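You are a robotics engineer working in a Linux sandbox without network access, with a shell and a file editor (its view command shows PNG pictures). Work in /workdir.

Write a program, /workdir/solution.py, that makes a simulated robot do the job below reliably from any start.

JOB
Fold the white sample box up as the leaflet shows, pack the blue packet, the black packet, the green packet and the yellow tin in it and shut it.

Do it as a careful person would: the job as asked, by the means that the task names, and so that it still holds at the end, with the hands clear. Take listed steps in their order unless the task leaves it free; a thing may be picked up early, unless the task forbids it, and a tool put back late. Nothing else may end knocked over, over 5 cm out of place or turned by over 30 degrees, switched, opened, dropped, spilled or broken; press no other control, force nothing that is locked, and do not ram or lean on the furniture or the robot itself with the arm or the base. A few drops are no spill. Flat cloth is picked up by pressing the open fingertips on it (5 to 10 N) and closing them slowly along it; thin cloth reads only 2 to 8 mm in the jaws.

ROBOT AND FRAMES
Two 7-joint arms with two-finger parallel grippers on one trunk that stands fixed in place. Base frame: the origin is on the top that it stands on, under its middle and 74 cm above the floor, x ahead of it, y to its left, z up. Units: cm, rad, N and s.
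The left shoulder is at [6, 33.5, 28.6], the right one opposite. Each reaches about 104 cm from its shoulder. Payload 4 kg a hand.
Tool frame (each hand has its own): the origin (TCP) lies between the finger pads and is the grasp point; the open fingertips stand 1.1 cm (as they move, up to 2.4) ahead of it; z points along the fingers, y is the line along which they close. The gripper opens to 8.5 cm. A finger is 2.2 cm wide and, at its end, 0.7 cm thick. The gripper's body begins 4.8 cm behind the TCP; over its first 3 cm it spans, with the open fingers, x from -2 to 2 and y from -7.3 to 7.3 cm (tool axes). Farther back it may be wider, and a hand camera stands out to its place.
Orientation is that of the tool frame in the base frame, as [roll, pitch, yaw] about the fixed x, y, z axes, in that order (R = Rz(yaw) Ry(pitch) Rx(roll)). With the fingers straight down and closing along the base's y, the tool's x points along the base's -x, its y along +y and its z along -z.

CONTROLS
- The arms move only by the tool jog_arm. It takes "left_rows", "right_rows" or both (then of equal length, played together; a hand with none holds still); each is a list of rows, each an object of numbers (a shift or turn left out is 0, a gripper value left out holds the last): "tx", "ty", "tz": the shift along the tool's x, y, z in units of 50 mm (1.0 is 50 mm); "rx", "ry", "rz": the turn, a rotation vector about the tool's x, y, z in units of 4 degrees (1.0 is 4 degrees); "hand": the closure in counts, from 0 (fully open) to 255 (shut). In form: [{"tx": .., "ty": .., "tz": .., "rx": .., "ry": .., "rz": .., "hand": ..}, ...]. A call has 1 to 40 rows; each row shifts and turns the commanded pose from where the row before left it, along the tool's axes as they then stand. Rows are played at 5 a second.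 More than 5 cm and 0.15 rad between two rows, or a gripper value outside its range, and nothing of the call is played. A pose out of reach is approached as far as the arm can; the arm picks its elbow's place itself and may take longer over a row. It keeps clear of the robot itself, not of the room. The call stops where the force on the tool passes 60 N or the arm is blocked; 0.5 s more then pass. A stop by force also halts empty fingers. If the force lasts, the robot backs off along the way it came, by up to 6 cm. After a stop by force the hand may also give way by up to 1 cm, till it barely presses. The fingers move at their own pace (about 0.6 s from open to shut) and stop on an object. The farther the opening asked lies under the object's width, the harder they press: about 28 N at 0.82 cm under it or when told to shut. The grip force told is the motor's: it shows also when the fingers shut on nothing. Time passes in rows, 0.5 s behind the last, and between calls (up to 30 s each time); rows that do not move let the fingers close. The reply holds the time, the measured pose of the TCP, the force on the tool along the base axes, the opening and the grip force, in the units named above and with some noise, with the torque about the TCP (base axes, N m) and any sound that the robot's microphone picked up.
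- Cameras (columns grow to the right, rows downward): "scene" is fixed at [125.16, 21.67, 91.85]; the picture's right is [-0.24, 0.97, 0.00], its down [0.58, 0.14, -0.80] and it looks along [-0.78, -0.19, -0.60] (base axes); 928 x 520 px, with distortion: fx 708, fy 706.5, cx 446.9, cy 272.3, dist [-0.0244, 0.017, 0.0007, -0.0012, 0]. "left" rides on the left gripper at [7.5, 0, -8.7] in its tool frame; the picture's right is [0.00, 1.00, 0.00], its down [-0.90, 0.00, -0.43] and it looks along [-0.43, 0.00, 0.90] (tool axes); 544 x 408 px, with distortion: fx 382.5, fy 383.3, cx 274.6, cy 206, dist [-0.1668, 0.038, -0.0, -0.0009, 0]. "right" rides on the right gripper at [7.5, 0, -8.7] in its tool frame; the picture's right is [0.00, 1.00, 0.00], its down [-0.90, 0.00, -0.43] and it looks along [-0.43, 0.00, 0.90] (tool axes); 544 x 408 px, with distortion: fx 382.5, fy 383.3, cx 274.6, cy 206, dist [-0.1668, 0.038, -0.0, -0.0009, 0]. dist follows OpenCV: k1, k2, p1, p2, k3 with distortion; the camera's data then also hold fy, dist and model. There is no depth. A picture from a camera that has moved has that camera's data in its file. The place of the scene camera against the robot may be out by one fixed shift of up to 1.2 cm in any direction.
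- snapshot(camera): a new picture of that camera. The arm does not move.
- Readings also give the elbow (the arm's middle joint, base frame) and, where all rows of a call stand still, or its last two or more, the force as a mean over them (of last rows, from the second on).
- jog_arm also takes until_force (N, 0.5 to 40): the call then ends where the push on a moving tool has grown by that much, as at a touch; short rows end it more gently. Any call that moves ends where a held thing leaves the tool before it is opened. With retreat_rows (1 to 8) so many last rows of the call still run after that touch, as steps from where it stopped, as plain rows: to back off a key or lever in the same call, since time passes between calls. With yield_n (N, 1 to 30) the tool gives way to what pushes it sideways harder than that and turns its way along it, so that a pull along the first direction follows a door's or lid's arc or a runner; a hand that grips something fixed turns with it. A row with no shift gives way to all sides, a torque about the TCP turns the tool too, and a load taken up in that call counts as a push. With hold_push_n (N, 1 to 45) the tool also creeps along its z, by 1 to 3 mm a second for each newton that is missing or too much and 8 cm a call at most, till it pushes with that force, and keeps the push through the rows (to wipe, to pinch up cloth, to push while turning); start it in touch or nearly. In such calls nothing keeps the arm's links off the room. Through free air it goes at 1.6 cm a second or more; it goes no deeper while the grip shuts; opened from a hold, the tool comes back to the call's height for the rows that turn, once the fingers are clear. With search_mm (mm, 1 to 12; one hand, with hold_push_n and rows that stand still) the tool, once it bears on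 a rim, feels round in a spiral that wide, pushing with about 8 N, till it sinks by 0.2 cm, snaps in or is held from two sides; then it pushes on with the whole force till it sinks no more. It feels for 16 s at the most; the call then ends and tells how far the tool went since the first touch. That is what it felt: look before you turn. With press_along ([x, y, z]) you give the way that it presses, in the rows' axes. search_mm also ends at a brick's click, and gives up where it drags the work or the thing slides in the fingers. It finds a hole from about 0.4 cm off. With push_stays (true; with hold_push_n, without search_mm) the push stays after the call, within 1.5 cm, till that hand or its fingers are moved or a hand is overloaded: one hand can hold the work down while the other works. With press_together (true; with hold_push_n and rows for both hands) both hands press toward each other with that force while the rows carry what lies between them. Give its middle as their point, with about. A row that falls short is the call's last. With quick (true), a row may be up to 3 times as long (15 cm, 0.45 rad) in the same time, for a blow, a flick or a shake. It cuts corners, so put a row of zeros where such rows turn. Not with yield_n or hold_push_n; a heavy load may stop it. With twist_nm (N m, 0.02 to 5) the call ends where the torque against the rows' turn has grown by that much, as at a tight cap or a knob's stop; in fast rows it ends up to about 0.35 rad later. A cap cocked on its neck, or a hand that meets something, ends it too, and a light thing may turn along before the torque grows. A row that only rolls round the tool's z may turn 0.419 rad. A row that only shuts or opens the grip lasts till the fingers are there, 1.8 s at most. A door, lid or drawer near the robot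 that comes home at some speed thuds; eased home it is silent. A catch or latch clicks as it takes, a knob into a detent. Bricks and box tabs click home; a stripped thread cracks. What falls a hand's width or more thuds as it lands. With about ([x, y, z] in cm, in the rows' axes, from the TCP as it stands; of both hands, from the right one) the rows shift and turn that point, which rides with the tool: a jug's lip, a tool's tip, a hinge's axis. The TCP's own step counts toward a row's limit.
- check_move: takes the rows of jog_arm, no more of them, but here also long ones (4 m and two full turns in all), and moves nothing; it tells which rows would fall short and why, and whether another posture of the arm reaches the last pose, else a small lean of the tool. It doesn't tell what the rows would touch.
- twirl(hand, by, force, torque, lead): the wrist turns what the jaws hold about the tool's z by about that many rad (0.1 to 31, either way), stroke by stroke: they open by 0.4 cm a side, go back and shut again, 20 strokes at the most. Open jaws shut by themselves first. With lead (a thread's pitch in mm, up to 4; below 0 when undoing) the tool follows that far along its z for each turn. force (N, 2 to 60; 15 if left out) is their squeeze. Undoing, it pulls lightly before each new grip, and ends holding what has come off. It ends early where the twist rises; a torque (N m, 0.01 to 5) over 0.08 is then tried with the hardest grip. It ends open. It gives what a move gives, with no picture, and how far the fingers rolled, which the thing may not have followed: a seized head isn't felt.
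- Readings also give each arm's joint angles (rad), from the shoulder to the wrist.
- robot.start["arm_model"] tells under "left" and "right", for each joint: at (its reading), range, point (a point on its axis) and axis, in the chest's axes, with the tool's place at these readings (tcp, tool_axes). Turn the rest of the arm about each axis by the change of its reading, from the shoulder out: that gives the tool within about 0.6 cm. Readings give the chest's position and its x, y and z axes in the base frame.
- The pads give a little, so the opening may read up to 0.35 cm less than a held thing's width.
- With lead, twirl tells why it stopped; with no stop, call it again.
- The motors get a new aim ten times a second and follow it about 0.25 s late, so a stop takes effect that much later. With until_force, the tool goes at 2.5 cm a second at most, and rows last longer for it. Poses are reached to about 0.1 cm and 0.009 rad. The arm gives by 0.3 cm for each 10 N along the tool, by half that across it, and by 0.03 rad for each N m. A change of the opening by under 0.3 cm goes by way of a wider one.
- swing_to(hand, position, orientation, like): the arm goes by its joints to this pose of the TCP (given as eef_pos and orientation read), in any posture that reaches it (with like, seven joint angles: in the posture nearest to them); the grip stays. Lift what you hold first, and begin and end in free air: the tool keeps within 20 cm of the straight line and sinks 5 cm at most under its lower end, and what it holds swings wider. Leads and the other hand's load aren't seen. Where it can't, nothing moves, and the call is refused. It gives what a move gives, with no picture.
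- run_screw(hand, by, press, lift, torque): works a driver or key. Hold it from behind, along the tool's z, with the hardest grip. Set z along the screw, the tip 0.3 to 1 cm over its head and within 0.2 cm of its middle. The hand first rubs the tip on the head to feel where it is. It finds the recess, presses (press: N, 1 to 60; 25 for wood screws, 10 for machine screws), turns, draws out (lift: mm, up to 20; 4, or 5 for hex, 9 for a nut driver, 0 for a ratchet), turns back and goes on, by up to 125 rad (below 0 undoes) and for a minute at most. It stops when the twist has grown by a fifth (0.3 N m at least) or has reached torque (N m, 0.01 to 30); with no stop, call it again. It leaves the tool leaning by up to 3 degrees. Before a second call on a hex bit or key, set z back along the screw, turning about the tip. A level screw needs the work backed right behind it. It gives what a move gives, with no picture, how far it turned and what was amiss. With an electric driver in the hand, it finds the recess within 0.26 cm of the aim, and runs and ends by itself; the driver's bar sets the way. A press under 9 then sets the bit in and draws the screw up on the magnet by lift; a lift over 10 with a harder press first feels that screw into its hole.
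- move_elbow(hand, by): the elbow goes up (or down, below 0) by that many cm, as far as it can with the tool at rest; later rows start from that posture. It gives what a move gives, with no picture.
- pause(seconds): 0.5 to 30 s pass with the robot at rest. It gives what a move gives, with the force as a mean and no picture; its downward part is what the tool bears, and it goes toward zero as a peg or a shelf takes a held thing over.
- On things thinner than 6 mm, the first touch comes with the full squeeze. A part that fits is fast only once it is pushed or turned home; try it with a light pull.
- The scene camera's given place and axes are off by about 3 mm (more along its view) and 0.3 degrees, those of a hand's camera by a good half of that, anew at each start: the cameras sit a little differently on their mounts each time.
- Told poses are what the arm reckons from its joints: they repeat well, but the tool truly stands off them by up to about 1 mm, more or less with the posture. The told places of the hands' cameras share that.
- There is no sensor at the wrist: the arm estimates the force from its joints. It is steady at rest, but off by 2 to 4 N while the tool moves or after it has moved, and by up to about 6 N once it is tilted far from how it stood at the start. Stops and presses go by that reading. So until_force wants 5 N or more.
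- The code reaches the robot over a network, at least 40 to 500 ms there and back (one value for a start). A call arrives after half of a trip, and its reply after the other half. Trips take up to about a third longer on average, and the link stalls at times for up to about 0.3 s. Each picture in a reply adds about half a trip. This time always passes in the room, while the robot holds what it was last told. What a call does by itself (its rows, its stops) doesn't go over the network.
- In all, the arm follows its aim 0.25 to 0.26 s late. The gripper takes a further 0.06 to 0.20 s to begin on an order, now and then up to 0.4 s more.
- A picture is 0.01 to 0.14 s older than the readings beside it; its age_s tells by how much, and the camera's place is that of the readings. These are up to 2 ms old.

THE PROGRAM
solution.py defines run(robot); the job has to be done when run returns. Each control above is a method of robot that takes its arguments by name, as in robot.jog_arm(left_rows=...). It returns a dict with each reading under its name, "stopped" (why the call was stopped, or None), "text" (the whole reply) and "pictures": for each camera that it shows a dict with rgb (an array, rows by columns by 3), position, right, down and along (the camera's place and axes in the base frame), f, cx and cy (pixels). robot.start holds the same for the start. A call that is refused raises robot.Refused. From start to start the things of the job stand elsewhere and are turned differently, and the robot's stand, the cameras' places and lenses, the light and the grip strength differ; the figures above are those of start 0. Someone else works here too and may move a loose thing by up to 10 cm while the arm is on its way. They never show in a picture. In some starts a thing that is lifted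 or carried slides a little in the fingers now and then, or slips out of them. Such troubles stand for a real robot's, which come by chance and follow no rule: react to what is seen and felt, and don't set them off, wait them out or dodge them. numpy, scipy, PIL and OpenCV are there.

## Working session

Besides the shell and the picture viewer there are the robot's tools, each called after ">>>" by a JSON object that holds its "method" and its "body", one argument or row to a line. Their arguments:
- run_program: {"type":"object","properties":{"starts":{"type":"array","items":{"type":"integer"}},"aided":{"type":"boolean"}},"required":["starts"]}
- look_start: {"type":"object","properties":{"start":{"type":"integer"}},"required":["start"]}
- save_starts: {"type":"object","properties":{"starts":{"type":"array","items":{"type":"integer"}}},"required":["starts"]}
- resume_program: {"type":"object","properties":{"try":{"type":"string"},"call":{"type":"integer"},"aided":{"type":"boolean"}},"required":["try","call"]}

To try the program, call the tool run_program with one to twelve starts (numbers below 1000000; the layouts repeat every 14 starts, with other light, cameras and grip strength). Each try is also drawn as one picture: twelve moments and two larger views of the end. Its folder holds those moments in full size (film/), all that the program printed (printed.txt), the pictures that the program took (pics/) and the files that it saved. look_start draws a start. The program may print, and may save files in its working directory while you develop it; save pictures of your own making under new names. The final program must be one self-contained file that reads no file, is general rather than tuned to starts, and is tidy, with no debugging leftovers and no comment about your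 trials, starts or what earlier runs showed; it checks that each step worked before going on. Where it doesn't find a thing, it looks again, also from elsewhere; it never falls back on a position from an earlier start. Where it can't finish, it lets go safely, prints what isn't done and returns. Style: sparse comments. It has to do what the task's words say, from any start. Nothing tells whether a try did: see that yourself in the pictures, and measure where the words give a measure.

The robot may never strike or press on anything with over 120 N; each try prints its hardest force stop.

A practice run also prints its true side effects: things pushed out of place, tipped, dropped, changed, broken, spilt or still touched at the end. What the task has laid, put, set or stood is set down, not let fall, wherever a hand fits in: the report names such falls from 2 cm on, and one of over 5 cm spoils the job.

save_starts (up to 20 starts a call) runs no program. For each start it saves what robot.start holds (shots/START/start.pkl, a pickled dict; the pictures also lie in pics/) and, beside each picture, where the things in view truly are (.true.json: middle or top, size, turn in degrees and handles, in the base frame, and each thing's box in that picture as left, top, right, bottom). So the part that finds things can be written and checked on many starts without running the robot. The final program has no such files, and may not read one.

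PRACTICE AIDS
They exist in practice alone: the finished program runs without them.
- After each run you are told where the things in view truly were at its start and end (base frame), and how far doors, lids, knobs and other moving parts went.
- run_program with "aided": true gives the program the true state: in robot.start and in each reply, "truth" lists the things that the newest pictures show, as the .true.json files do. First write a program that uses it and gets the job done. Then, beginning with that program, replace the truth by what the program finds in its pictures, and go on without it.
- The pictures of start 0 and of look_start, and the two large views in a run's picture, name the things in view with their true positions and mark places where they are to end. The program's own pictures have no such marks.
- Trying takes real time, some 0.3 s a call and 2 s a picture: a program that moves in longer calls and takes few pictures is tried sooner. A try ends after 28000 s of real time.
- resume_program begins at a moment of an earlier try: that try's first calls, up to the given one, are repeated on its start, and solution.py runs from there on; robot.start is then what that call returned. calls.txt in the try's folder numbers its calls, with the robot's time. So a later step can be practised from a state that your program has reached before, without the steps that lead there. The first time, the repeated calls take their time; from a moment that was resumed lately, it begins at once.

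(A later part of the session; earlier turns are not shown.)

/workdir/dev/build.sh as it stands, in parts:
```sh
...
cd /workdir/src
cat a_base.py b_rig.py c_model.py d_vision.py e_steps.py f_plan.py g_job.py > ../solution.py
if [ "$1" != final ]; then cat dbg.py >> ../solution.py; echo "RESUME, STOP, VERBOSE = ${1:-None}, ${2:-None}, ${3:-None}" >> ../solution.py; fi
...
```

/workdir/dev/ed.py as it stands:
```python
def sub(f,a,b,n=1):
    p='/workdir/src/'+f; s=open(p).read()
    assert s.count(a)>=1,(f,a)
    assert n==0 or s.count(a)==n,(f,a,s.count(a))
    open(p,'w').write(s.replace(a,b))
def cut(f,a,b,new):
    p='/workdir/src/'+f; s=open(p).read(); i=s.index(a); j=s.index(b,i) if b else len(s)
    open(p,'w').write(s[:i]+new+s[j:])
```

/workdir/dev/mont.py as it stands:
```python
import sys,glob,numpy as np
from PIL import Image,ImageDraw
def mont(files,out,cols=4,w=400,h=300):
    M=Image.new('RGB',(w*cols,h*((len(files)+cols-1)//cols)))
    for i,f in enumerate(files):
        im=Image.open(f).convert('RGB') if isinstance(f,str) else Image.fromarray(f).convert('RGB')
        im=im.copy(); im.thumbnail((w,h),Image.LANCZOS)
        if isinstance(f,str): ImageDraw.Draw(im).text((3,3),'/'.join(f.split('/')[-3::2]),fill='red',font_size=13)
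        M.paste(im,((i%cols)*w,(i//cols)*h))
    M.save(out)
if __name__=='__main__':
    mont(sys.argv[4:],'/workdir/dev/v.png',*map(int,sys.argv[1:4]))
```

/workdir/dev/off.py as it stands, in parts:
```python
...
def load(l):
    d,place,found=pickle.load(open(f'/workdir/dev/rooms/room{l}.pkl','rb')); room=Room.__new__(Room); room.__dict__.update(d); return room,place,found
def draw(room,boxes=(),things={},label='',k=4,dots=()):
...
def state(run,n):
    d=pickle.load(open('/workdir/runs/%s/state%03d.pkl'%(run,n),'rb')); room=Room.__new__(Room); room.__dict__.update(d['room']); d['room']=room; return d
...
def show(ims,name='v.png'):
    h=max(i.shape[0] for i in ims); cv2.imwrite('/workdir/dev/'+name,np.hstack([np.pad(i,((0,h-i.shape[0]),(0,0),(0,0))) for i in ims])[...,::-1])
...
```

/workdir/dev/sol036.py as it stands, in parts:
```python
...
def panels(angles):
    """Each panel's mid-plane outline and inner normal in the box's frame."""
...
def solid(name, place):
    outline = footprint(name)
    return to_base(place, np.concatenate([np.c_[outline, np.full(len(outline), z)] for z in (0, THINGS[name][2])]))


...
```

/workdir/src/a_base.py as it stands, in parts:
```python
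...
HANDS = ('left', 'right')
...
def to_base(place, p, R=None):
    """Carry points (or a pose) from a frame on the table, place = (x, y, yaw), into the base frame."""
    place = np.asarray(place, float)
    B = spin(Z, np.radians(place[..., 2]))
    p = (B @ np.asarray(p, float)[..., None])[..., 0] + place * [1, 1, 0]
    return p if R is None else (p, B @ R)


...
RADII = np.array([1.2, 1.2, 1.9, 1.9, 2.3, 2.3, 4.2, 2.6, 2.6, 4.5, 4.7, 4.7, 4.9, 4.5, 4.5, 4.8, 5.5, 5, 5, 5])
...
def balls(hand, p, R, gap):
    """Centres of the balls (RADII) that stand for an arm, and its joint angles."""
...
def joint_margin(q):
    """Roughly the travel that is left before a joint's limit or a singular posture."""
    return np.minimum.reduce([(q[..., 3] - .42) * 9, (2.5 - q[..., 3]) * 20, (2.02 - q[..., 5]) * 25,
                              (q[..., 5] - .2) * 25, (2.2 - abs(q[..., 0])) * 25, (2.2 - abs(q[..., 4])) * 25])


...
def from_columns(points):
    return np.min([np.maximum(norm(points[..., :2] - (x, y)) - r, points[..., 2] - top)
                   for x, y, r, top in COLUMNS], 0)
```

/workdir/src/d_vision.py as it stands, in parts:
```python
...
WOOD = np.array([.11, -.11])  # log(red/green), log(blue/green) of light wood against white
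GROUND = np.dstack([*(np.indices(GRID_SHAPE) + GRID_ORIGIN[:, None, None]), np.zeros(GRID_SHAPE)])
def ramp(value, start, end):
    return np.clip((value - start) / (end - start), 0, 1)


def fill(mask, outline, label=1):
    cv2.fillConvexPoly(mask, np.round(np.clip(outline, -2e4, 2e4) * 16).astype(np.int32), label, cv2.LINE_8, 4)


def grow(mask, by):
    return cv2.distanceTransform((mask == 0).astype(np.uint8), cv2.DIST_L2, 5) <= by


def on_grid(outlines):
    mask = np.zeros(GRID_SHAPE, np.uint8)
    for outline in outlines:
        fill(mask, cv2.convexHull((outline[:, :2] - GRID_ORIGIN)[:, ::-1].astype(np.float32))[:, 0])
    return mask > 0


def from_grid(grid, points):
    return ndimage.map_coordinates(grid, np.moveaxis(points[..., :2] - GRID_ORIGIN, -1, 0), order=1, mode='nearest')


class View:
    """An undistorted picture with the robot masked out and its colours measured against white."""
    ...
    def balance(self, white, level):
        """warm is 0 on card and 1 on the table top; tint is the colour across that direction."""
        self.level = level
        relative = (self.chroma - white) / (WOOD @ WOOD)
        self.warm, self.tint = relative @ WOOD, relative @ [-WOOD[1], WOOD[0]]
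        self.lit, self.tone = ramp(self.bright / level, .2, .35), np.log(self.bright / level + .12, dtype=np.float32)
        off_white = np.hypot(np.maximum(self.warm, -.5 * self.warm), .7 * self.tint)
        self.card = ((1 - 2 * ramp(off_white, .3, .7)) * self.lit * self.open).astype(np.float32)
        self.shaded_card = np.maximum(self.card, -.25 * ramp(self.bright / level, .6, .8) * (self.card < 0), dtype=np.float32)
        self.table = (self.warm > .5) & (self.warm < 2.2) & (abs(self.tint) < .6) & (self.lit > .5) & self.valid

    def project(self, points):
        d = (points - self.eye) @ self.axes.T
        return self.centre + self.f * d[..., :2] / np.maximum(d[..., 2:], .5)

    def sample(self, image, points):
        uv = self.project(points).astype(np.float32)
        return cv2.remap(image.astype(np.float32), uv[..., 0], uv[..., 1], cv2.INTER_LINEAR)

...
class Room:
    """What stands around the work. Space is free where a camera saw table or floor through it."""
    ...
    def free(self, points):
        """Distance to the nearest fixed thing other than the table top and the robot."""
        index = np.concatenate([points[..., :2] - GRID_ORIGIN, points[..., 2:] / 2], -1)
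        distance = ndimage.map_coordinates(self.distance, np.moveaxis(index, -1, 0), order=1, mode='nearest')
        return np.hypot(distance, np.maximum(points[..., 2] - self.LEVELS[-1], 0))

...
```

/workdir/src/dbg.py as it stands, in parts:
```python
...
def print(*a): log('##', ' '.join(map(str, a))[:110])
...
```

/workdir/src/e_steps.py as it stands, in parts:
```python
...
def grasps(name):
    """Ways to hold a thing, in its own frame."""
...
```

```bash
cd /workdir/dev; cat > t11.py <<'E'
exec(open('off.py').read()); exec(open('../src/g_job.py').read())
d = state('044_start5', 184); room = d['room']
T = pickle.load(open('../runs/044_start5/look028.pkl','rb'))[4]; print(T['leaflet'])
for g in grasps('blue packet'):
    if abs(g.drawback-.5)<.01:
        for z in (0,7):
            p,R=to_base((12,8,330),g.p+z*Z,g.R); c,q=balls('right',p,R,g.width+.8); f=room.free(c)-RADII; print(z,R[:,0],R[:,2],f.argmin(),f.min().round(1),(from_columns(c[:-1])-RADII[:-1]).min().round(1),joint_margin(q).round(1))
show([draw(room,[(d['place'],d['angles'])],d['things'],'',5,[(12,8),(26.5,8)])])
E
python3 t11.py
```

```text
{'name': 'leaflet', 'centre': [26.5, 8.0, 13.3], 'size': [42.0, 19.3, 26.5], 'yaw': -49.0, 'tilt': 0, 'foot_top_z': [0.0, 26.5]}
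0 [ 0.84 -0.48 -0.26] [-0.22  0.13 -0.97] 10 4.8 4.3 6.5
7 [ 0.84 -0.48 -0.26] [-0.22  0.13 -0.97] 4 3.1 4.3 10.3
0 [-0.84  0.48 -0.26] [ 0.22 -0.13 -0.97] 9 7.0 -2.3 12.6
7 [-0.84  0.48 -0.26] [ 0.22 -0.13 -0.97] 5 4.9 -1.8 12.2
0 [ 0.84 -0.48  0.26] [ 0.22 -0.13 -0.97] 8 7.0 -2.3 12.6
7 [ 0.84 -0.48  0.26] [ 0.22 -0.13 -0.97] 4 4.9 -1.8 12.2
0 [-0.84  0.48  0.26] [-0.22  0.13 -0.97] 10 4.8 4.3 6.5
7 [-0.84  0.48  0.26] [-0.22  0.13 -0.97] 5 3.1 4.3 10.3
```

View /workdir/dev/v.png

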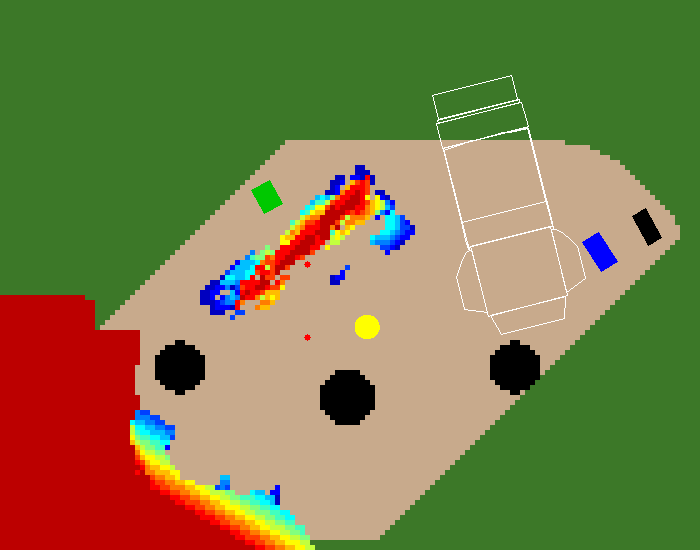

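```bash
cd /workdir/dev; cat > t12.py <<'E'
exec(open('off.py').read())
import glob
def survey(run):
    raws,place,things,whites=pickle.load(open('/workdir/runs/%s/survey.pkl'%run,'rb')); vs=[]
    for raw in raws:
        v=View(*raw); v.balance(*whites[v.camera]); p=raw[1]
        K=lambda fx,fy:np.array([[fx,0,p['cx']],[0,fy,p['cy']],[0,0,1]])
        v.rgb=cv2.undistort(np.asarray(p['rgb']),K(p['f'],p.get('fy',p['f'])),np.array(p.get('dist',[0]*5),float),None,K(v.f,v.f)); vs.append(v)
    T=pickle.load(open(sorted(glob.glob('/workdir/runs/%s/look*.pkl'%run))[0],'rb'))[4]
    return vs,place,things,T
def board(T):
    t=T['leaflet']; out=[]
    for s in (1,-1):
        P=np.array([(x,s*(-9.65+13.5*u),26.5*u) for x in np.linspace(-20.5,20.5,28) for u in np.linspace(.02,.98,16)])
        out.append(to_base((*t['centre'][:2],t['yaw']),P))
    return out[1]
if __name__=='__main__':
    vs,place,things,T=survey(sys.argv[1]); B=board(T); ims=[]
    for v in vs:
        seen=v.sample(v.valid,B[None])[0]>.5; fr=(v.sample(v.table,B[None])[0]>.5)
        print(v.camera,v.eye.round(),seen.sum(),fr.sum(),np.percentile(v.sample(v.warm,B[None])[0][seen],[10,50,90]) if seen.any() else '', np.percentile(v.warm[v.table],[10,50,90]))
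        im=v.rgb.copy(); im[v.table]=im[v.table]*.7+(0,0,70)
        for u in v.project(B[::5]): cv2.circle(im,tuple(int(c) for c in u),1,(255,0,0),-1)
        ims.append((fr.sum(),cv2.resize(im,(544,408)),cv2.resize(v.rgb,(544,408))))
    ims.sort(key=lambda x:-x[0]); cv2.imwrite('v.png',cv2.resize(np.vstack([np.hstack([i[k] for i in ims[:3]]) for k in (1,2)])[...,::-1],None,fx=.75,fy=.75,interpolation=cv2.INTER_AREA))
E
python3 t12.py 044_start5
```

```text
left [24. 18. 49.] 260 14 [0.03 0.27 0.49] [0.69 0.93 1.07]
right [ 37. -53.  49.] 73 51 [0.37 0.95 1.07] [0.95 1.04 1.18]
left [42.  7. 49.] 246 40 [0.03 0.13 0.62] [0.79 0.99 1.11]
right [ 52. -14.  48.] 338 82 [0.1  0.41 0.64] [0.73 1.02 1.2 ]
scene [-67.  24.  93.] 448 83 [0.31 0.38 0.64] [0.58 0.92 1.09]
left [34. 14. 49.] 322 65 [0.01 0.19 1.12] [0.82 1.06 1.21]
right [ 23. -18.  49.] 118 10 [0.38 0.4  0.47] [0.67 0.93 1.  ]
left [63. 36. 49.] 161 18 [0.01 0.15 0.97] [0.78 1.03 1.14]
right [42. -7. 49.] 31 12 [0.36 0.4  1.13] [0.83 0.94 1.03]
left [37. 53. 49.] 255 25 [0.03 0.16 0.5 ] [0.84 1.04 1.15]
right [ 34. -14.  49.] 91 38 [0.37 0.43 0.59] [0.6  0.97 1.26]
scene [-67.  24.  93.] 448 63 [0.3  0.37 0.65] [0.59 0.88 1.05]
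left [53. 14. 49.] 371 48 [-0.02  0.1   0.8 ] [0.73 0.95 1.1 ]
right [ 64. -36.  49.] 28 9 [0.08 0.42 0.65] [0.91 1.06 1.16]
right [11. -9. 40.] 0 0  [0.65 0.99 1.23]
right [  8. -11.  40.] 0 0  [0.58 0.96 1.27]
left [37. -4. 52.] 367 32 [0.29 0.32 0.49] [0.65 0.85 0.99]
left [31.  7. 52.] 434 88 [0.07 0.34 0.67] [0.59 0.86 1.13]
left [23. 16. 52.] 413 72 [0.05 0.35 0.62] [0.61 0.93 1.17]
```

View /workdir/dev/v.png

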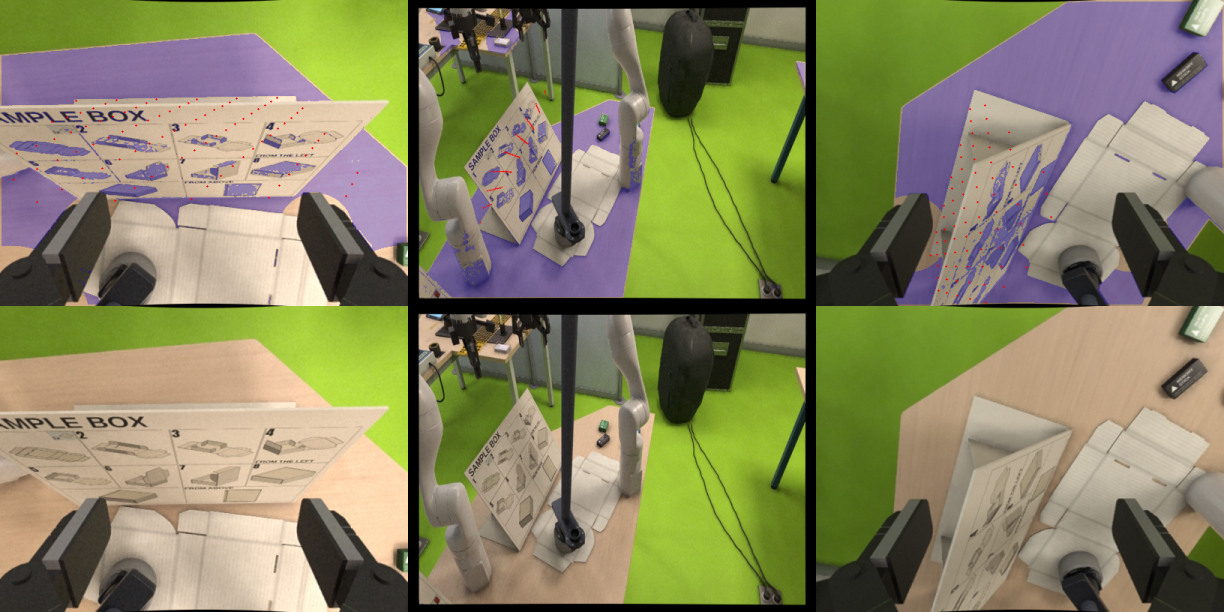

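```bash
cd /workdir/dev; sed -i 's/return out\[1\]/return out[0]/' t12.py; cat > t13.py <<'E'
__name__='x'; exec(open('t12.py').read())
for run in sys.argv[1:]:
    try: vs,place,things,T=survey(run)
    except Exception as e: print(run,'none'); continue
    if 'leaflet' not in T:
        T=pickle.load(open(sorted(glob.glob('/workdir/runs/%s/look*.pkl'%run))[-1],'rb'))[4]
        if 'leaflet' not in T: print(run,'no leaflet'); continue
    B=board(T); t=T['leaflet']; L=[];W=[]
    for v in vs:
        m=np.zeros(v.shape,np.uint8); fill(m,cv2.convexHull(v.project(B).astype(np.float32))[:,0]); 
        lab,n=ndimage.label(ndimage.binary_opening(v.table,iterations=2)); idx=np.arange(1,n+1)
        if not n: continue
        area=ndimage.sum(v.table,lab,idx); on=ndimage.mean(m*1.,lab,idx); w=ndimage.mean(v.warm,lab,idx); ln=ndimage.mean(v.lines,lab,idx)
        for a,o,x,l in zip(area,on,w,ln):
            if a>150: (L if o>.9 else W).append((a,x,l))
    L,W=np.array(L).reshape(-1,3),np.array(W); W=W[W[:,0]>2500]
    f=lambda A:'n%d area %s warm %s lines %s'%(len(A),np.percentile(A[:,0],[50,100]).astype(int),np.percentile(A[:,1],[0,50,90,100]),np.percentile(A[:,2]*100,[0,10,50,90,100]).round(1)) if len(A) else ''
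    print(run,'L',f(L),'\n          W',f(W))
E
python3 t13.py 043_start0 043_start1 043_start3 043_start6 043_start8 044_start4 044_start5 044_start9 044_start11 044_start12
```

```text
043_start0 no leaflet
043_start1 no leaflet
043_start3 L n10 area [ 331 1031] warm [0.51 0.53 0.54 0.55] lines [ 0.2  0.3  2.6 12.6 12.9] 
          W n24 area [ 63418 128971] warm [0.66 1.01 1.07 1.13] lines [0.4 0.9 1.1 1.6 1.8]
043_start6 L n53 area [ 694 2842] warm [0.53 0.57 0.62 0.63] lines [ 0.8  2.2  3.7 10.7 28.5] 
          W n23 area [ 66631 114842] warm [0.84 1.01 1.06 1.12] lines [0.4 0.9 1.1 1.3 1.5]
043_start8 L n4 area [ 594 1047] warm [0.53 0.55 0.59 0.6 ] lines [0.8 1.  2.8 4.5 4.6] 
          W n28 area [19091 69000] warm [0.81 1.01 1.18 1.21] lines [0.5 1.  1.2 1.6 1.9]
044_start4 L n2 area [522 643] warm [0.69 0.79 0.87 0.89] lines [0.3 0.3 0.3 0.3 0.3] 
          W n38 area [19422 50092] warm [0.66 0.97 1.13 1.33] lines [0.6 0.8 1.1 1.6 2.7]
044_start5 L n57 area [ 768 9426] warm [0.54 0.59 0.65 0.67] lines [ 1.6  3.2  4.9 11.1 19.1] 
          W n36 area [26690 66720] warm [0.73 0.96 1.13 1.21] lines [0.5 0.8 1.2 2.2 5.2]
044_start9 L n18 area [ 641 1755] warm [0.51 0.52 0.53 0.56] lines [0.2 0.2 0.7 2.8 5.3] 
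          W n29 area [ 51746 119303] warm [0.73 0.97 1.05 1.11] lines [0.8 0.9 1.1 2.  4.7]
044_start11 L n11 area [ 410 2295] warm [0.53 0.57 0.65 0.66] lines [ 1.7  2.1  4.9 13.6 15.4] 
          W n28 area [27475 63287] warm [0.78 0.97 1.07 1.13] lines [0.6 0.7 1.  1.6 2. ]
044_start12 no leaflet
```

```bash
cd /workdir/src; grep -n "\.table" *.py ../dev/*.py | grep -v "^../dev/t1[23]" | cut -c1-140; python3 - <<'E'
exec(open('../dev/ed.py').read())
sub('d_vision.py',"""        self.table = (self.warm > .5) & (self.warm < 2.2) & (abs(self.tint) < .6) & (self.lit > .5) & self.valid
""","""        woody = (self.warm > .5) & (self.warm < 2.2) & (abs(self.tint) < .6) & (self.lit > .5) & self.valid
        count, labels = cv2.connectedComponents(cv2.morphologyEx(np.uint8(woody), cv2.MORPH_OPEN, np.ones((4, 4))))
        self.table = (np.bincount(labels.ravel(), self.warm.ravel() - .72, count) > 0)[labels] & (labels > 0)
""")
E
cd ../dev; cat > t14.py <<'E'
__name__='x'; exec(open('t12.py').read()); ims=[]
for run in sys.argv[1:]:
    vs,place,things,T=survey(run)
    T=pickle.load(open(sorted(glob.glob('/workdir/runs/%s/look*.pkl'%run))[-1],'rb'))[4] if 'leaflet' not in T else T
    old=state(run,int(sorted(glob.glob('/workdir/runs/%s/state*.pkl'%run))[0][-7:-4]))['room']; new=Room(vs,place,things)
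    if 'leaflet' in T: B=board(T); print(run,*['%s'%np.percentile(r.free(B),[50,90,98,100]).round(1) for r in (old,new)],old.solid.sum(),new.solid.sum(),old.top.sum(),new.top.sum())
    else: print(run,old.solid.sum(),new.solid.sum(),old.top.sum(),new.top.sum())
    ims.append(draw(new,[(place,{})],things,run[9:],4,B[::16][[0,-1]] if 'leaflet' in T else ()))
mont(ims,'v.png',3,448,352)
E
python3 t14.py 043_start0 043_start1 043_start3 043_start6 043_start8 044_start4 044_start5 044_start9 044_start11
```

```text
d_vision.py:71:        self.table = (self.warm > .5) & (self.warm < 2.2) & (abs(self.tint) < .6) & (self.lit > .5) & self.valid
d_vision.py:308:            if (~(v.table | floor) & rim).sum() > .06 * rim.sum():
d_vision.py:310:            seen = v.table | floor | card & (v.card > 0)
d_vision.py:313:        table = sum(v.sample(v.table, GROUND) > .5 for v in views)
../dev/sol036.py:551:        self.table = (self.warm > .5) & (self.warm < 2.2) & (abs(self.tint) < .6) & (self.lit > .5) & self.valid
../dev/sol036.py:777:            if (~(v.table | floor) & rim).sum() > .06 * rim.sum():
../dev/sol036.py:779:            seen = v.table | floor | card & (v.card > 0)
../dev/sol036.py:782:        table = sum(v.sample(v.table, GROUND) > .5 for v in views)
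043_start0 28311 28730 5631 5638
043_start1 38494 42814 6508 6548
043_start3 [0.  0.8 1.9 4.1] [0.  0.3 1.  1.3] 54536 56170 8651 8659
043_start6 [0.  1.5 3.5 4.8] [0.  0.4 1.2 1.7] 46699 48864 8641 8566
043_start8 [0.  1.  2.6 4. ] [0.  0.3 2.1 3.6] 38327 39064 6176 6142
044_start4 [0.  0.5 1.  2.1] [0.  0.3 0.8 1.8] 30618 32017 6935 6943
044_start5 [ 2.8  9.1 11.1 12.2] [0.1 1.9 3.9 5. ] 22733 28091 6916 6953
044_start9 [0.  0.7 2.3 3.6] [0.  0.1 0.6 1.1] 53351 54938 8697 8712
044_start11 [ 0.   4.2  8.7 10.9] [ 0.   3.7  8.  10.3] 33202 35726 7003 6996
```

View /workdir/dev/v.png

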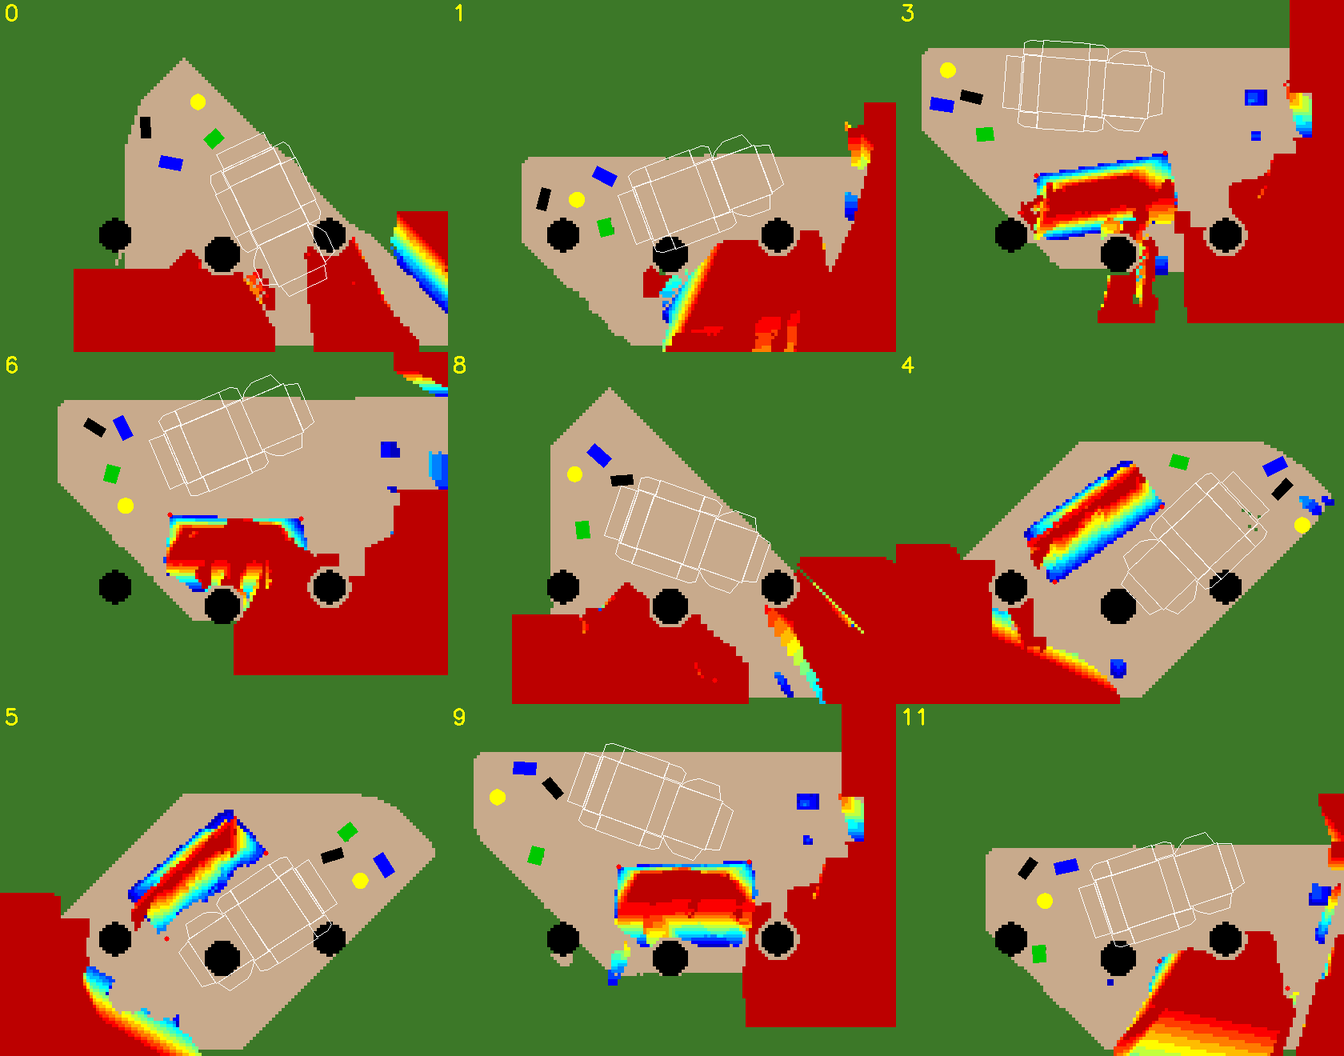

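```bash
cd /workdir/dev; cat > t15.py <<'E'
__name__='x'; exec(open('t12.py').read()); ims=[]
for run in sys.argv[1:]:
    vs,place,things,T=survey(run)
    T=pickle.load(open(sorted(glob.glob('/workdir/runs/%s/look*.pkl'%run))[-1],'rb'))[4] if 'leaflet' not in T else T
    new=Room(vs,place,things); B=board(T); M=B[new.free(B)>2.5]; print(run,T['leaflet'],M.min(0),M.max(0))
    n=[(v.sample(v.table,M[None]*[1,1,0])>.5).sum() for v in vs]; print(n)
    for i in np.argsort(n)[-2:]:
        v=vs[i]; im=v.rgb.copy(); im[v.table]=im[v.table]*.7+(0,0,70)
        for u in v.project(M): cv2.circle(im,tuple(int(c) for c in u),1,(255,0,0),-1)
        ims.append(im)
mont(ims,'v.png',2,544,408)
E
python3 t15.py 044_start5 044_start11
```

```text
044_start5 {'name': 'leaflet', 'centre': [26.5, 8.0, 13.3], 'size': [42.0, 19.3, 26.5], 'yaw': -49.0, 'tilt': 0, 'foot_top_z': [0.0, 26.5]} [ 5.97 -5.6   0.53] [25.9  17.88  5.62]
[np.int64(0), np.int64(3), np.int64(6), np.int64(14), np.int64(9), np.int64(10), np.int64(0), np.int64(0), np.int64(1), np.int64(0), np.int64(22), np.int64(10), np.int64(0), np.int64(0), np.int64(1), np.int64(18), np.int64(0), np.int64(0), np.int64(1)]
044_start11 {'name': 'leaflet', 'centre': [-14.4, -31.1, 13.3], 'size': [42.0, 19.3, 26.5], 'yaw': 78.0, 'tilt': 0, 'foot_top_z': [0.0, 26.5]} [-17.09 -53.1    0.53] [ -6.65 -39.73  15.79]
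[np.int64(0), np.int64(0), np.int64(0), np.int64(0), np.int64(61), np.int64(0), np.int64(0), np.int64(0), np.int64(0), np.int64(0), np.int64(0), np.int64(58), np.int64(0), np.int64(0), np.int64(0), np.int64(0), np.int64(0)]
```

View /workdir/dev/v.png

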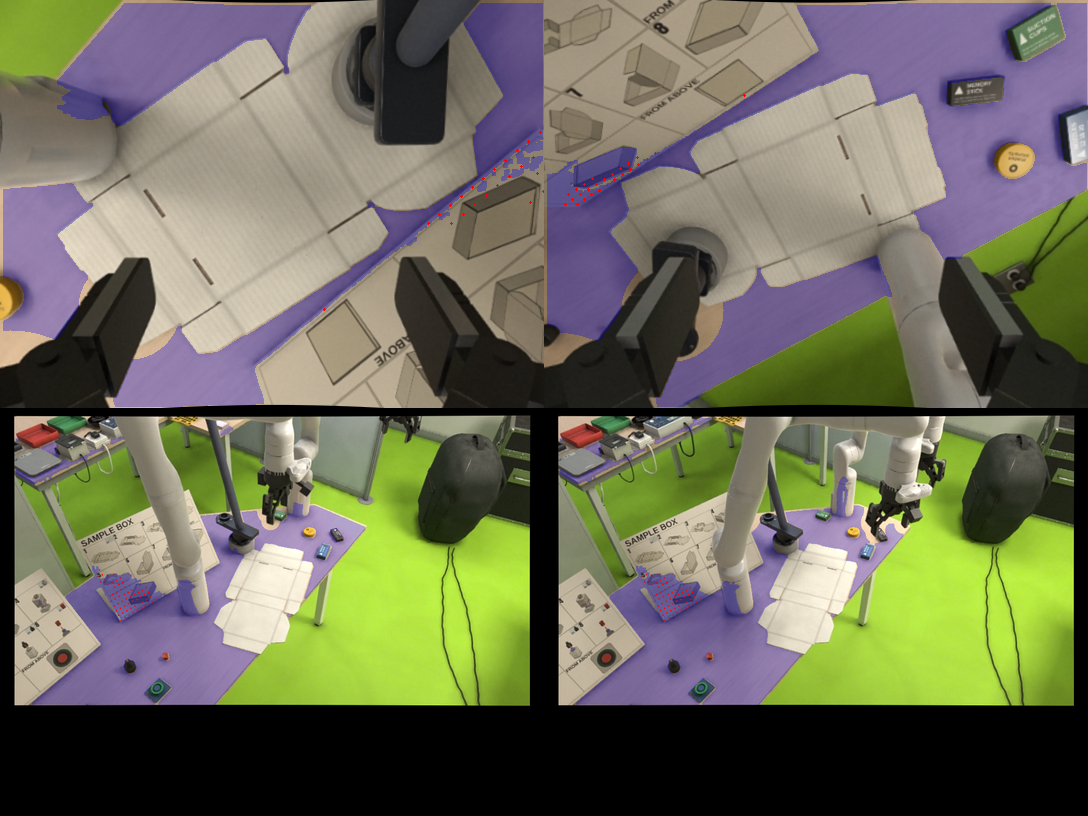

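```bash
cd /workdir/src; python3 - <<'E'
exec(open('../dev/ed.py').read())
sub('d_vision.py',"woody = (self.warm > .5)","woody = (self.warm > .66)")
sub('d_vision.py',"self.warm.ravel() - .72","self.warm.ravel() - .77")
E
cd ../dev; python3 t14.py 043_start0 043_start1 043_start3 043_start6 043_start8 044_start4 044_start5 044_start9 044_start11 044_start12 042_start2 043_start5
```

```text
043_start0 28311 29772 5631 5609
043_start1 38494 47545 6508 6485
043_start3 [0.  0.8 1.9 4.1] [0.  0.2 0.8 1.3] 54536 57187 8651 8644
043_start6 [0.  1.5 3.5 4.8] [0.  0.3 1.  1.5] 46699 49791 8641 8506
043_start8 [0.  1.  2.6 4. ] [0.  0.  0.5 1.3] 38327 39915 6176 6106
044_start4 [0.  0.5 1.  2.1] [0.  0.2 0.5 1. ] 30618 32593 6935 6827
044_start5 [ 2.8  9.1 11.1 12.2] [0.  0.6 1.5 2.2] 22733 29794 6916 6940
044_start9 [0.  0.7 2.3 3.6] [0.  0.  0.6 0.8] 53351 55623 8697 8623
044_start11 [ 0.   4.2  8.7 10.9] [0.  0.2 1.2 2.6] 33202 39610 7003 6970
044_start12 20906 21493 4838 4824Traceback (most recent call last):
  File "/workdir/dev/t14.py", line 3, in <module>
    vs,place,things,T=survey(run)
                      ~~~~~~^^^^^
  File "<string>", line 4, in survey
FileNotFoundError: [Errno 2] No such file or directory: '/workdir/runs/042_start2/survey.pkl'
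```

View /workdir/dev/v.png

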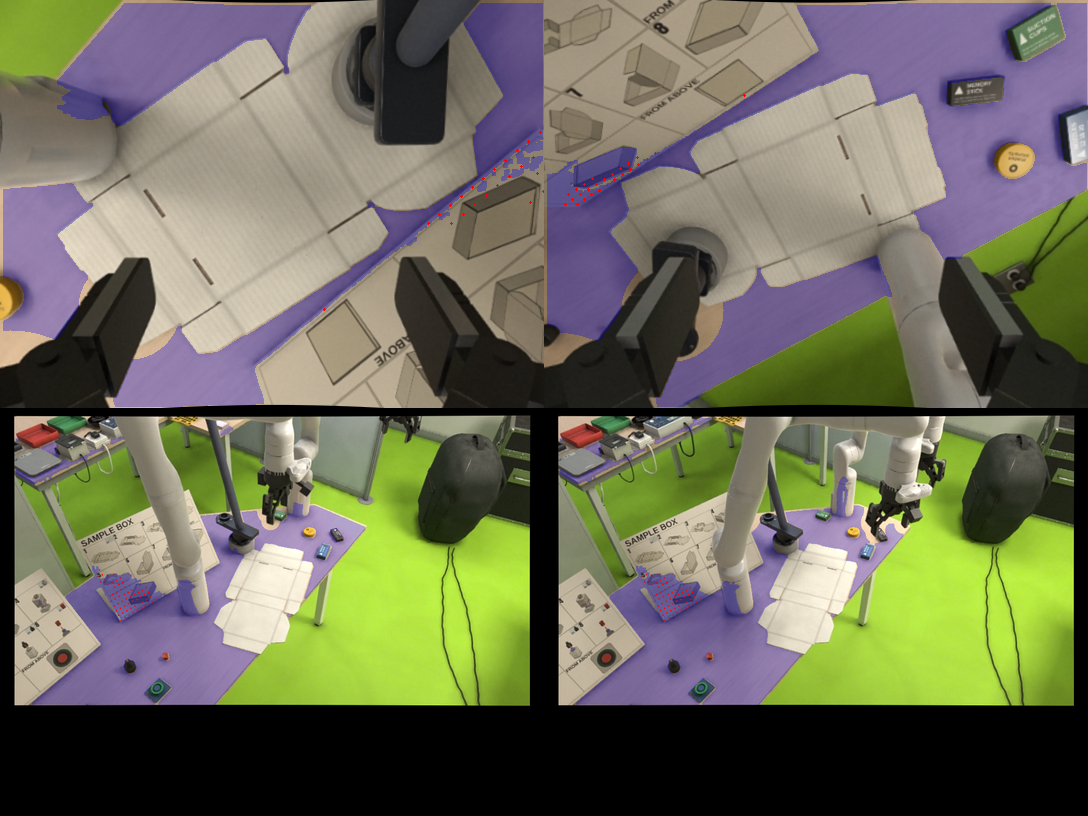

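```bash
cd /workdir/dev; sed -i 's/448,352/336,264/; s/,3,336/,4,336/' t14.py; python3 t14.py 043_start0 043_start1 043_start6 043_start8 044_start4 044_start5 044_start11 044_start12 >/dev/null
```

```text
(no output)
```

View /workdir/dev/v.png

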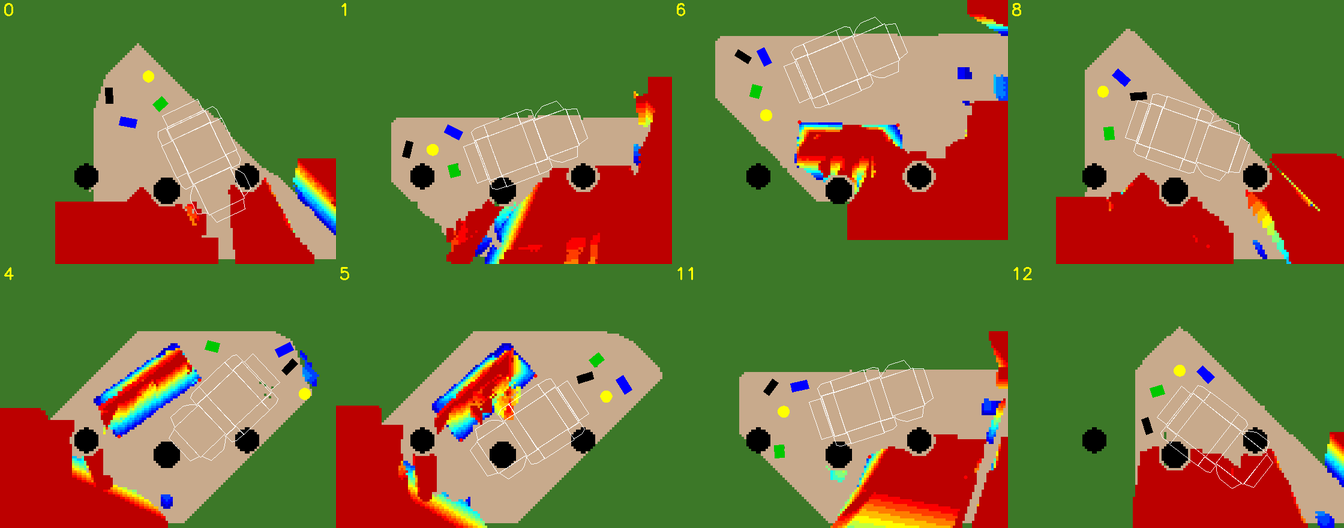

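```bash
cd /workdir/dev; cat > t16.py <<'E'
__name__='x'; exec(open('t12.py').read()); ims=[]
vs,place,things,T=survey('044_start4'); M=np.array([(x,y,0.) for x in range(28,40,2) for y in range(-62,-54,2)])
n=[(v.sample(v.valid,M[None])>.5).sum() for v in vs]
for i in np.argsort(n)[-4:]:
    v=vs[i]; print(v.camera,n[i],np.percentile(v.sample(v.warm,M[None]),[10,50,90]),np.percentile(v.sample(v.bright/v.level,M[None]),[10,50,90]),v.level); im=v.rgb.copy(); im[v.table]=im[v.table]*.7+(0,0,70)
    for u in v.project(M): cv2.circle(im,tuple(int(c) for c in u),1,(255,0,0),-1)
    ims.append(im)
mont(ims,'v.png',2,480,330)
E
python3 t16.py
```

```text
right 17 [0.32 0.61 0.74] [0.24 0.99 1.01] 251.98418
scene 24 [-0.05  0.49  0.96] [0.66 1.09 1.09] 233.49043
right 24 [0.39 0.51 0.64] [0.95 1.01 1.01] 251.98418
right 24 [0.34 0.43 0.66] [1.   1.01 1.01] 251.98418
```

View /workdir/dev/v.png

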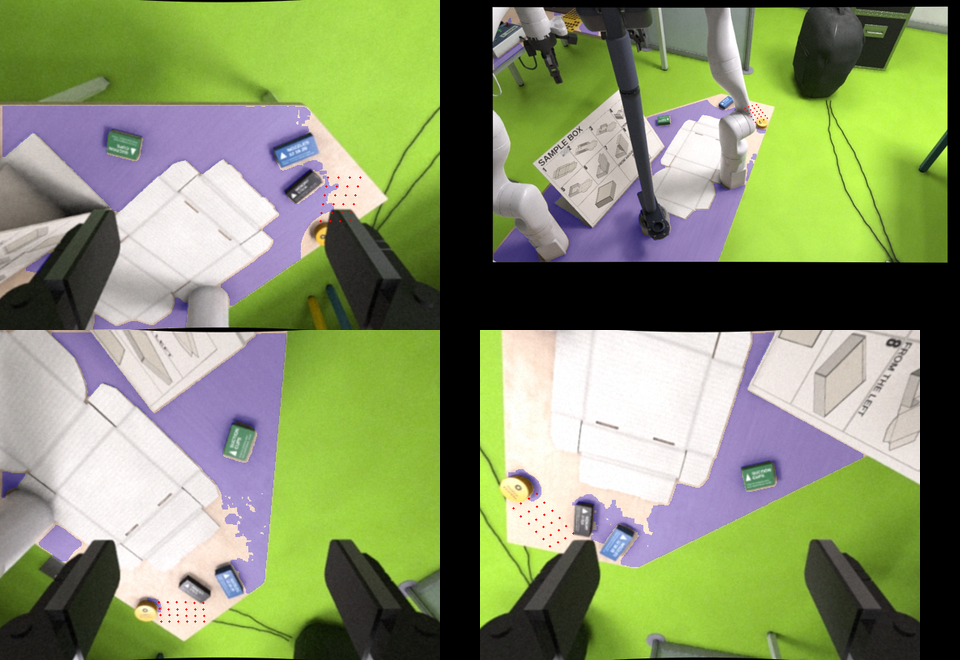

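```bash
cd /workdir/dev; cat > t17.py <<'E'
__name__='x'; exec(open('t12.py').read())
for run in ('044_start4','044_start9','043_start3','043_start8'):
  vs,place,things,T=survey(run); W=pickle.load(open('/workdir/runs/%s/survey.pkl'%run,'rb'))[3]; room=Room(vs,place,things)
  for cam in HANDS:
    A={0:[],1:[]}
    for v in vs:
        if v.camera!=cam: continue
        g=GROUND[(room.inland>3)&(room.free(GROUND)>12)&(from_columns(GROUND)>12)&~grow(on_grid([solid(*t) for t in things.items()]),4)]
        on=on_grid([to_base(place,m) for m,_ in panels({}).values()]); d=from_grid(ndimage.distance_transform_edt(on)-ndimage.distance_transform_edt(~on),g)
        ok=v.sample(v.valid,g[None])[0]>.99; rgb=v.sample(v.rgb,g[None])[0]; ch=v.sample(v.chroma,g[None])[0]-W[cam][0]
        for k,sel in enumerate((d<-2,d>2)): A[k].append(np.c_[rgb,ch/WOOD][ok&sel])
    for k in (0,1):
        a=np.concatenate(A[k]); s=''
        for lo,hi in ((120,200),(200,220),(220,232),(232,242),(242,250),(250,256)):
            b=a[(a[:,1]>=lo)&(a[:,1]<hi)]
            if len(b)>15: s+=' | G%d R%d r%.2f b%.2f'%(lo,np.median(b[:,0]),*np.median(b[:,3:],0))
        print(run[4:],cam[0],'TC'[k],W[cam][0],s)
E
python3 t17.py
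```

```text
start4 l T [ 0.03 -0.03]  | G120 R188 r0.92 b0.78 | G200 R229 r0.44 b0.40 | G220 R248 r0.57 b0.54
start4 l C [ 0.03 -0.03]  | G120 R181 r-0.08 b-0.06 | G200 R216 r-0.11 b-0.13 | G220 R228 r-0.13 b-0.15 | G232 R241 r-0.16 b-0.15 | G242 R250 r-0.16 b-0.16 | G250 R254 r-0.27 b-0.19
start4 r T [ 0.02 -0.01]  | G120 R218 r1.02 b0.97 | G200 R236 r0.85 b0.81 | G220 R249 r0.67 b0.71 | G232 R254 r0.42 b0.60 | G250 R254 r-0.20 b0.35
start4 r C [ 0.02 -0.01]  | G120 R189 r0.03 b0.10 | G200 R218 r0.01 b0.05 | G220 R233 r-0.02 b0.01 | G232 R242 r-0.04 b-0.00 | G242 R250 r-0.06 b-0.01 | G250 R254 r-0.20 b-0.02
start9 l T [-0.01  0.01]  | G120 R202 r1.00 b0.94 | G200 R222 r0.86 b0.86
start9 l C [-0.01  0.01]  | G120 R189 r0.05 b0.14 | G200 R209 r0.05 b0.13 | G220 R221 r0.04 b0.11
start9 r T [ 0.07 -0.08]  | G120 R196 r0.94 b0.85 | G200 R242 r0.82 b0.71
start9 r C [ 0.07 -0.08]  | G120 R203 r-0.04 b-0.05 | G200 R225 r-0.06 b-0.07 | G220 R240 r-0.07 b-0.08 | G232 R250 r-0.09 b-0.08
start3 l T [ 0.01 -0.05]  | G120 R178 r0.95 b0.94
start3 l C [ 0.01 -0.05]  | G120 R182 r-0.02 b0.10 | G200 R204 r-0.01 b0.10
start3 r T [-0.04 -0.04]  | G120 R143 r0.94 b1.01
start3 r C [-0.04 -0.04]  | G120 R170 r-0.07 b-0.08 | G200 R196 r-0.07 b-0.08
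start8 l T [ 0.07 -0.09]  | G120 R222 r0.95 b0.90 | G200 R247 r0.83 b0.82
start8 l C [ 0.07 -0.09]  | G120 R206 r-0.04 b0.02 | G200 R223 r-0.04 b0.01 | G220 R241 r-0.04 b0.01 | G232 R250 r-0.07 b0.01
start8 r T [ 0.04 -0.07]  | G120 R221 r0.99 b0.97 | G200 R238 r0.97 b0.97
start8 r C [ 0.04 -0.07]  | G120 R204 r0.05 b0.13 | G200 R220 r0.04 b0.12 | G220 R237 r0.02 b0.12 | G232 R244 r-0.01 b0.12
```

```bash
cd /workdir/src; python3 - <<'E'
exec(open('../dev/ed.py').read())
sub('d_vision.py',"""        relative = (self.chroma - white) / (WOOD @ WOOD)
""","""        washed_out = .42 * ramp(self.bright[..., None], 225, 255)
        relative = (self.chroma - white) / (WOOD @ WOOD) / (1 - washed_out)
""")
sub('d_vision.py',"if (~(v.table | floor) & rim).sum() > .06 * rim.sum():","if ((v.warm < .5) & ~floor & rim).sum() > .06 * rim.sum():")
E
cd ../dev; python3 t14.py 043_start0 043_start1 043_start6 043_start8 044_start4 044_start5 044_start11 044_start12
```

```text
043_start0 28311 29772 5631 5609
043_start1 38494 46391 6508 6497
043_start6 [0.  1.5 3.5 4.8] [0.  0.3 1.  1.5] 46699 49791 8641 8506
043_start8 [0.  1.  2.6 4. ] [0.  0.  0.5 1.3] 38327 39915 6176 6108
044_start4 [0.  0.5 1.  2.1] [0.  0.2 0.5 1. ] 30618 32467 6935 6949
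044_start5 [ 2.8  9.1 11.1 12.2] [0.  0.6 1.5 2.2] 22733 29257 6916 6940
044_start11 [ 0.   4.2  8.7 10.9] [0.  0.2 1.2 2.6] 33202 39605 7003 6970
044_start12 20906 21493 4838 4824
```

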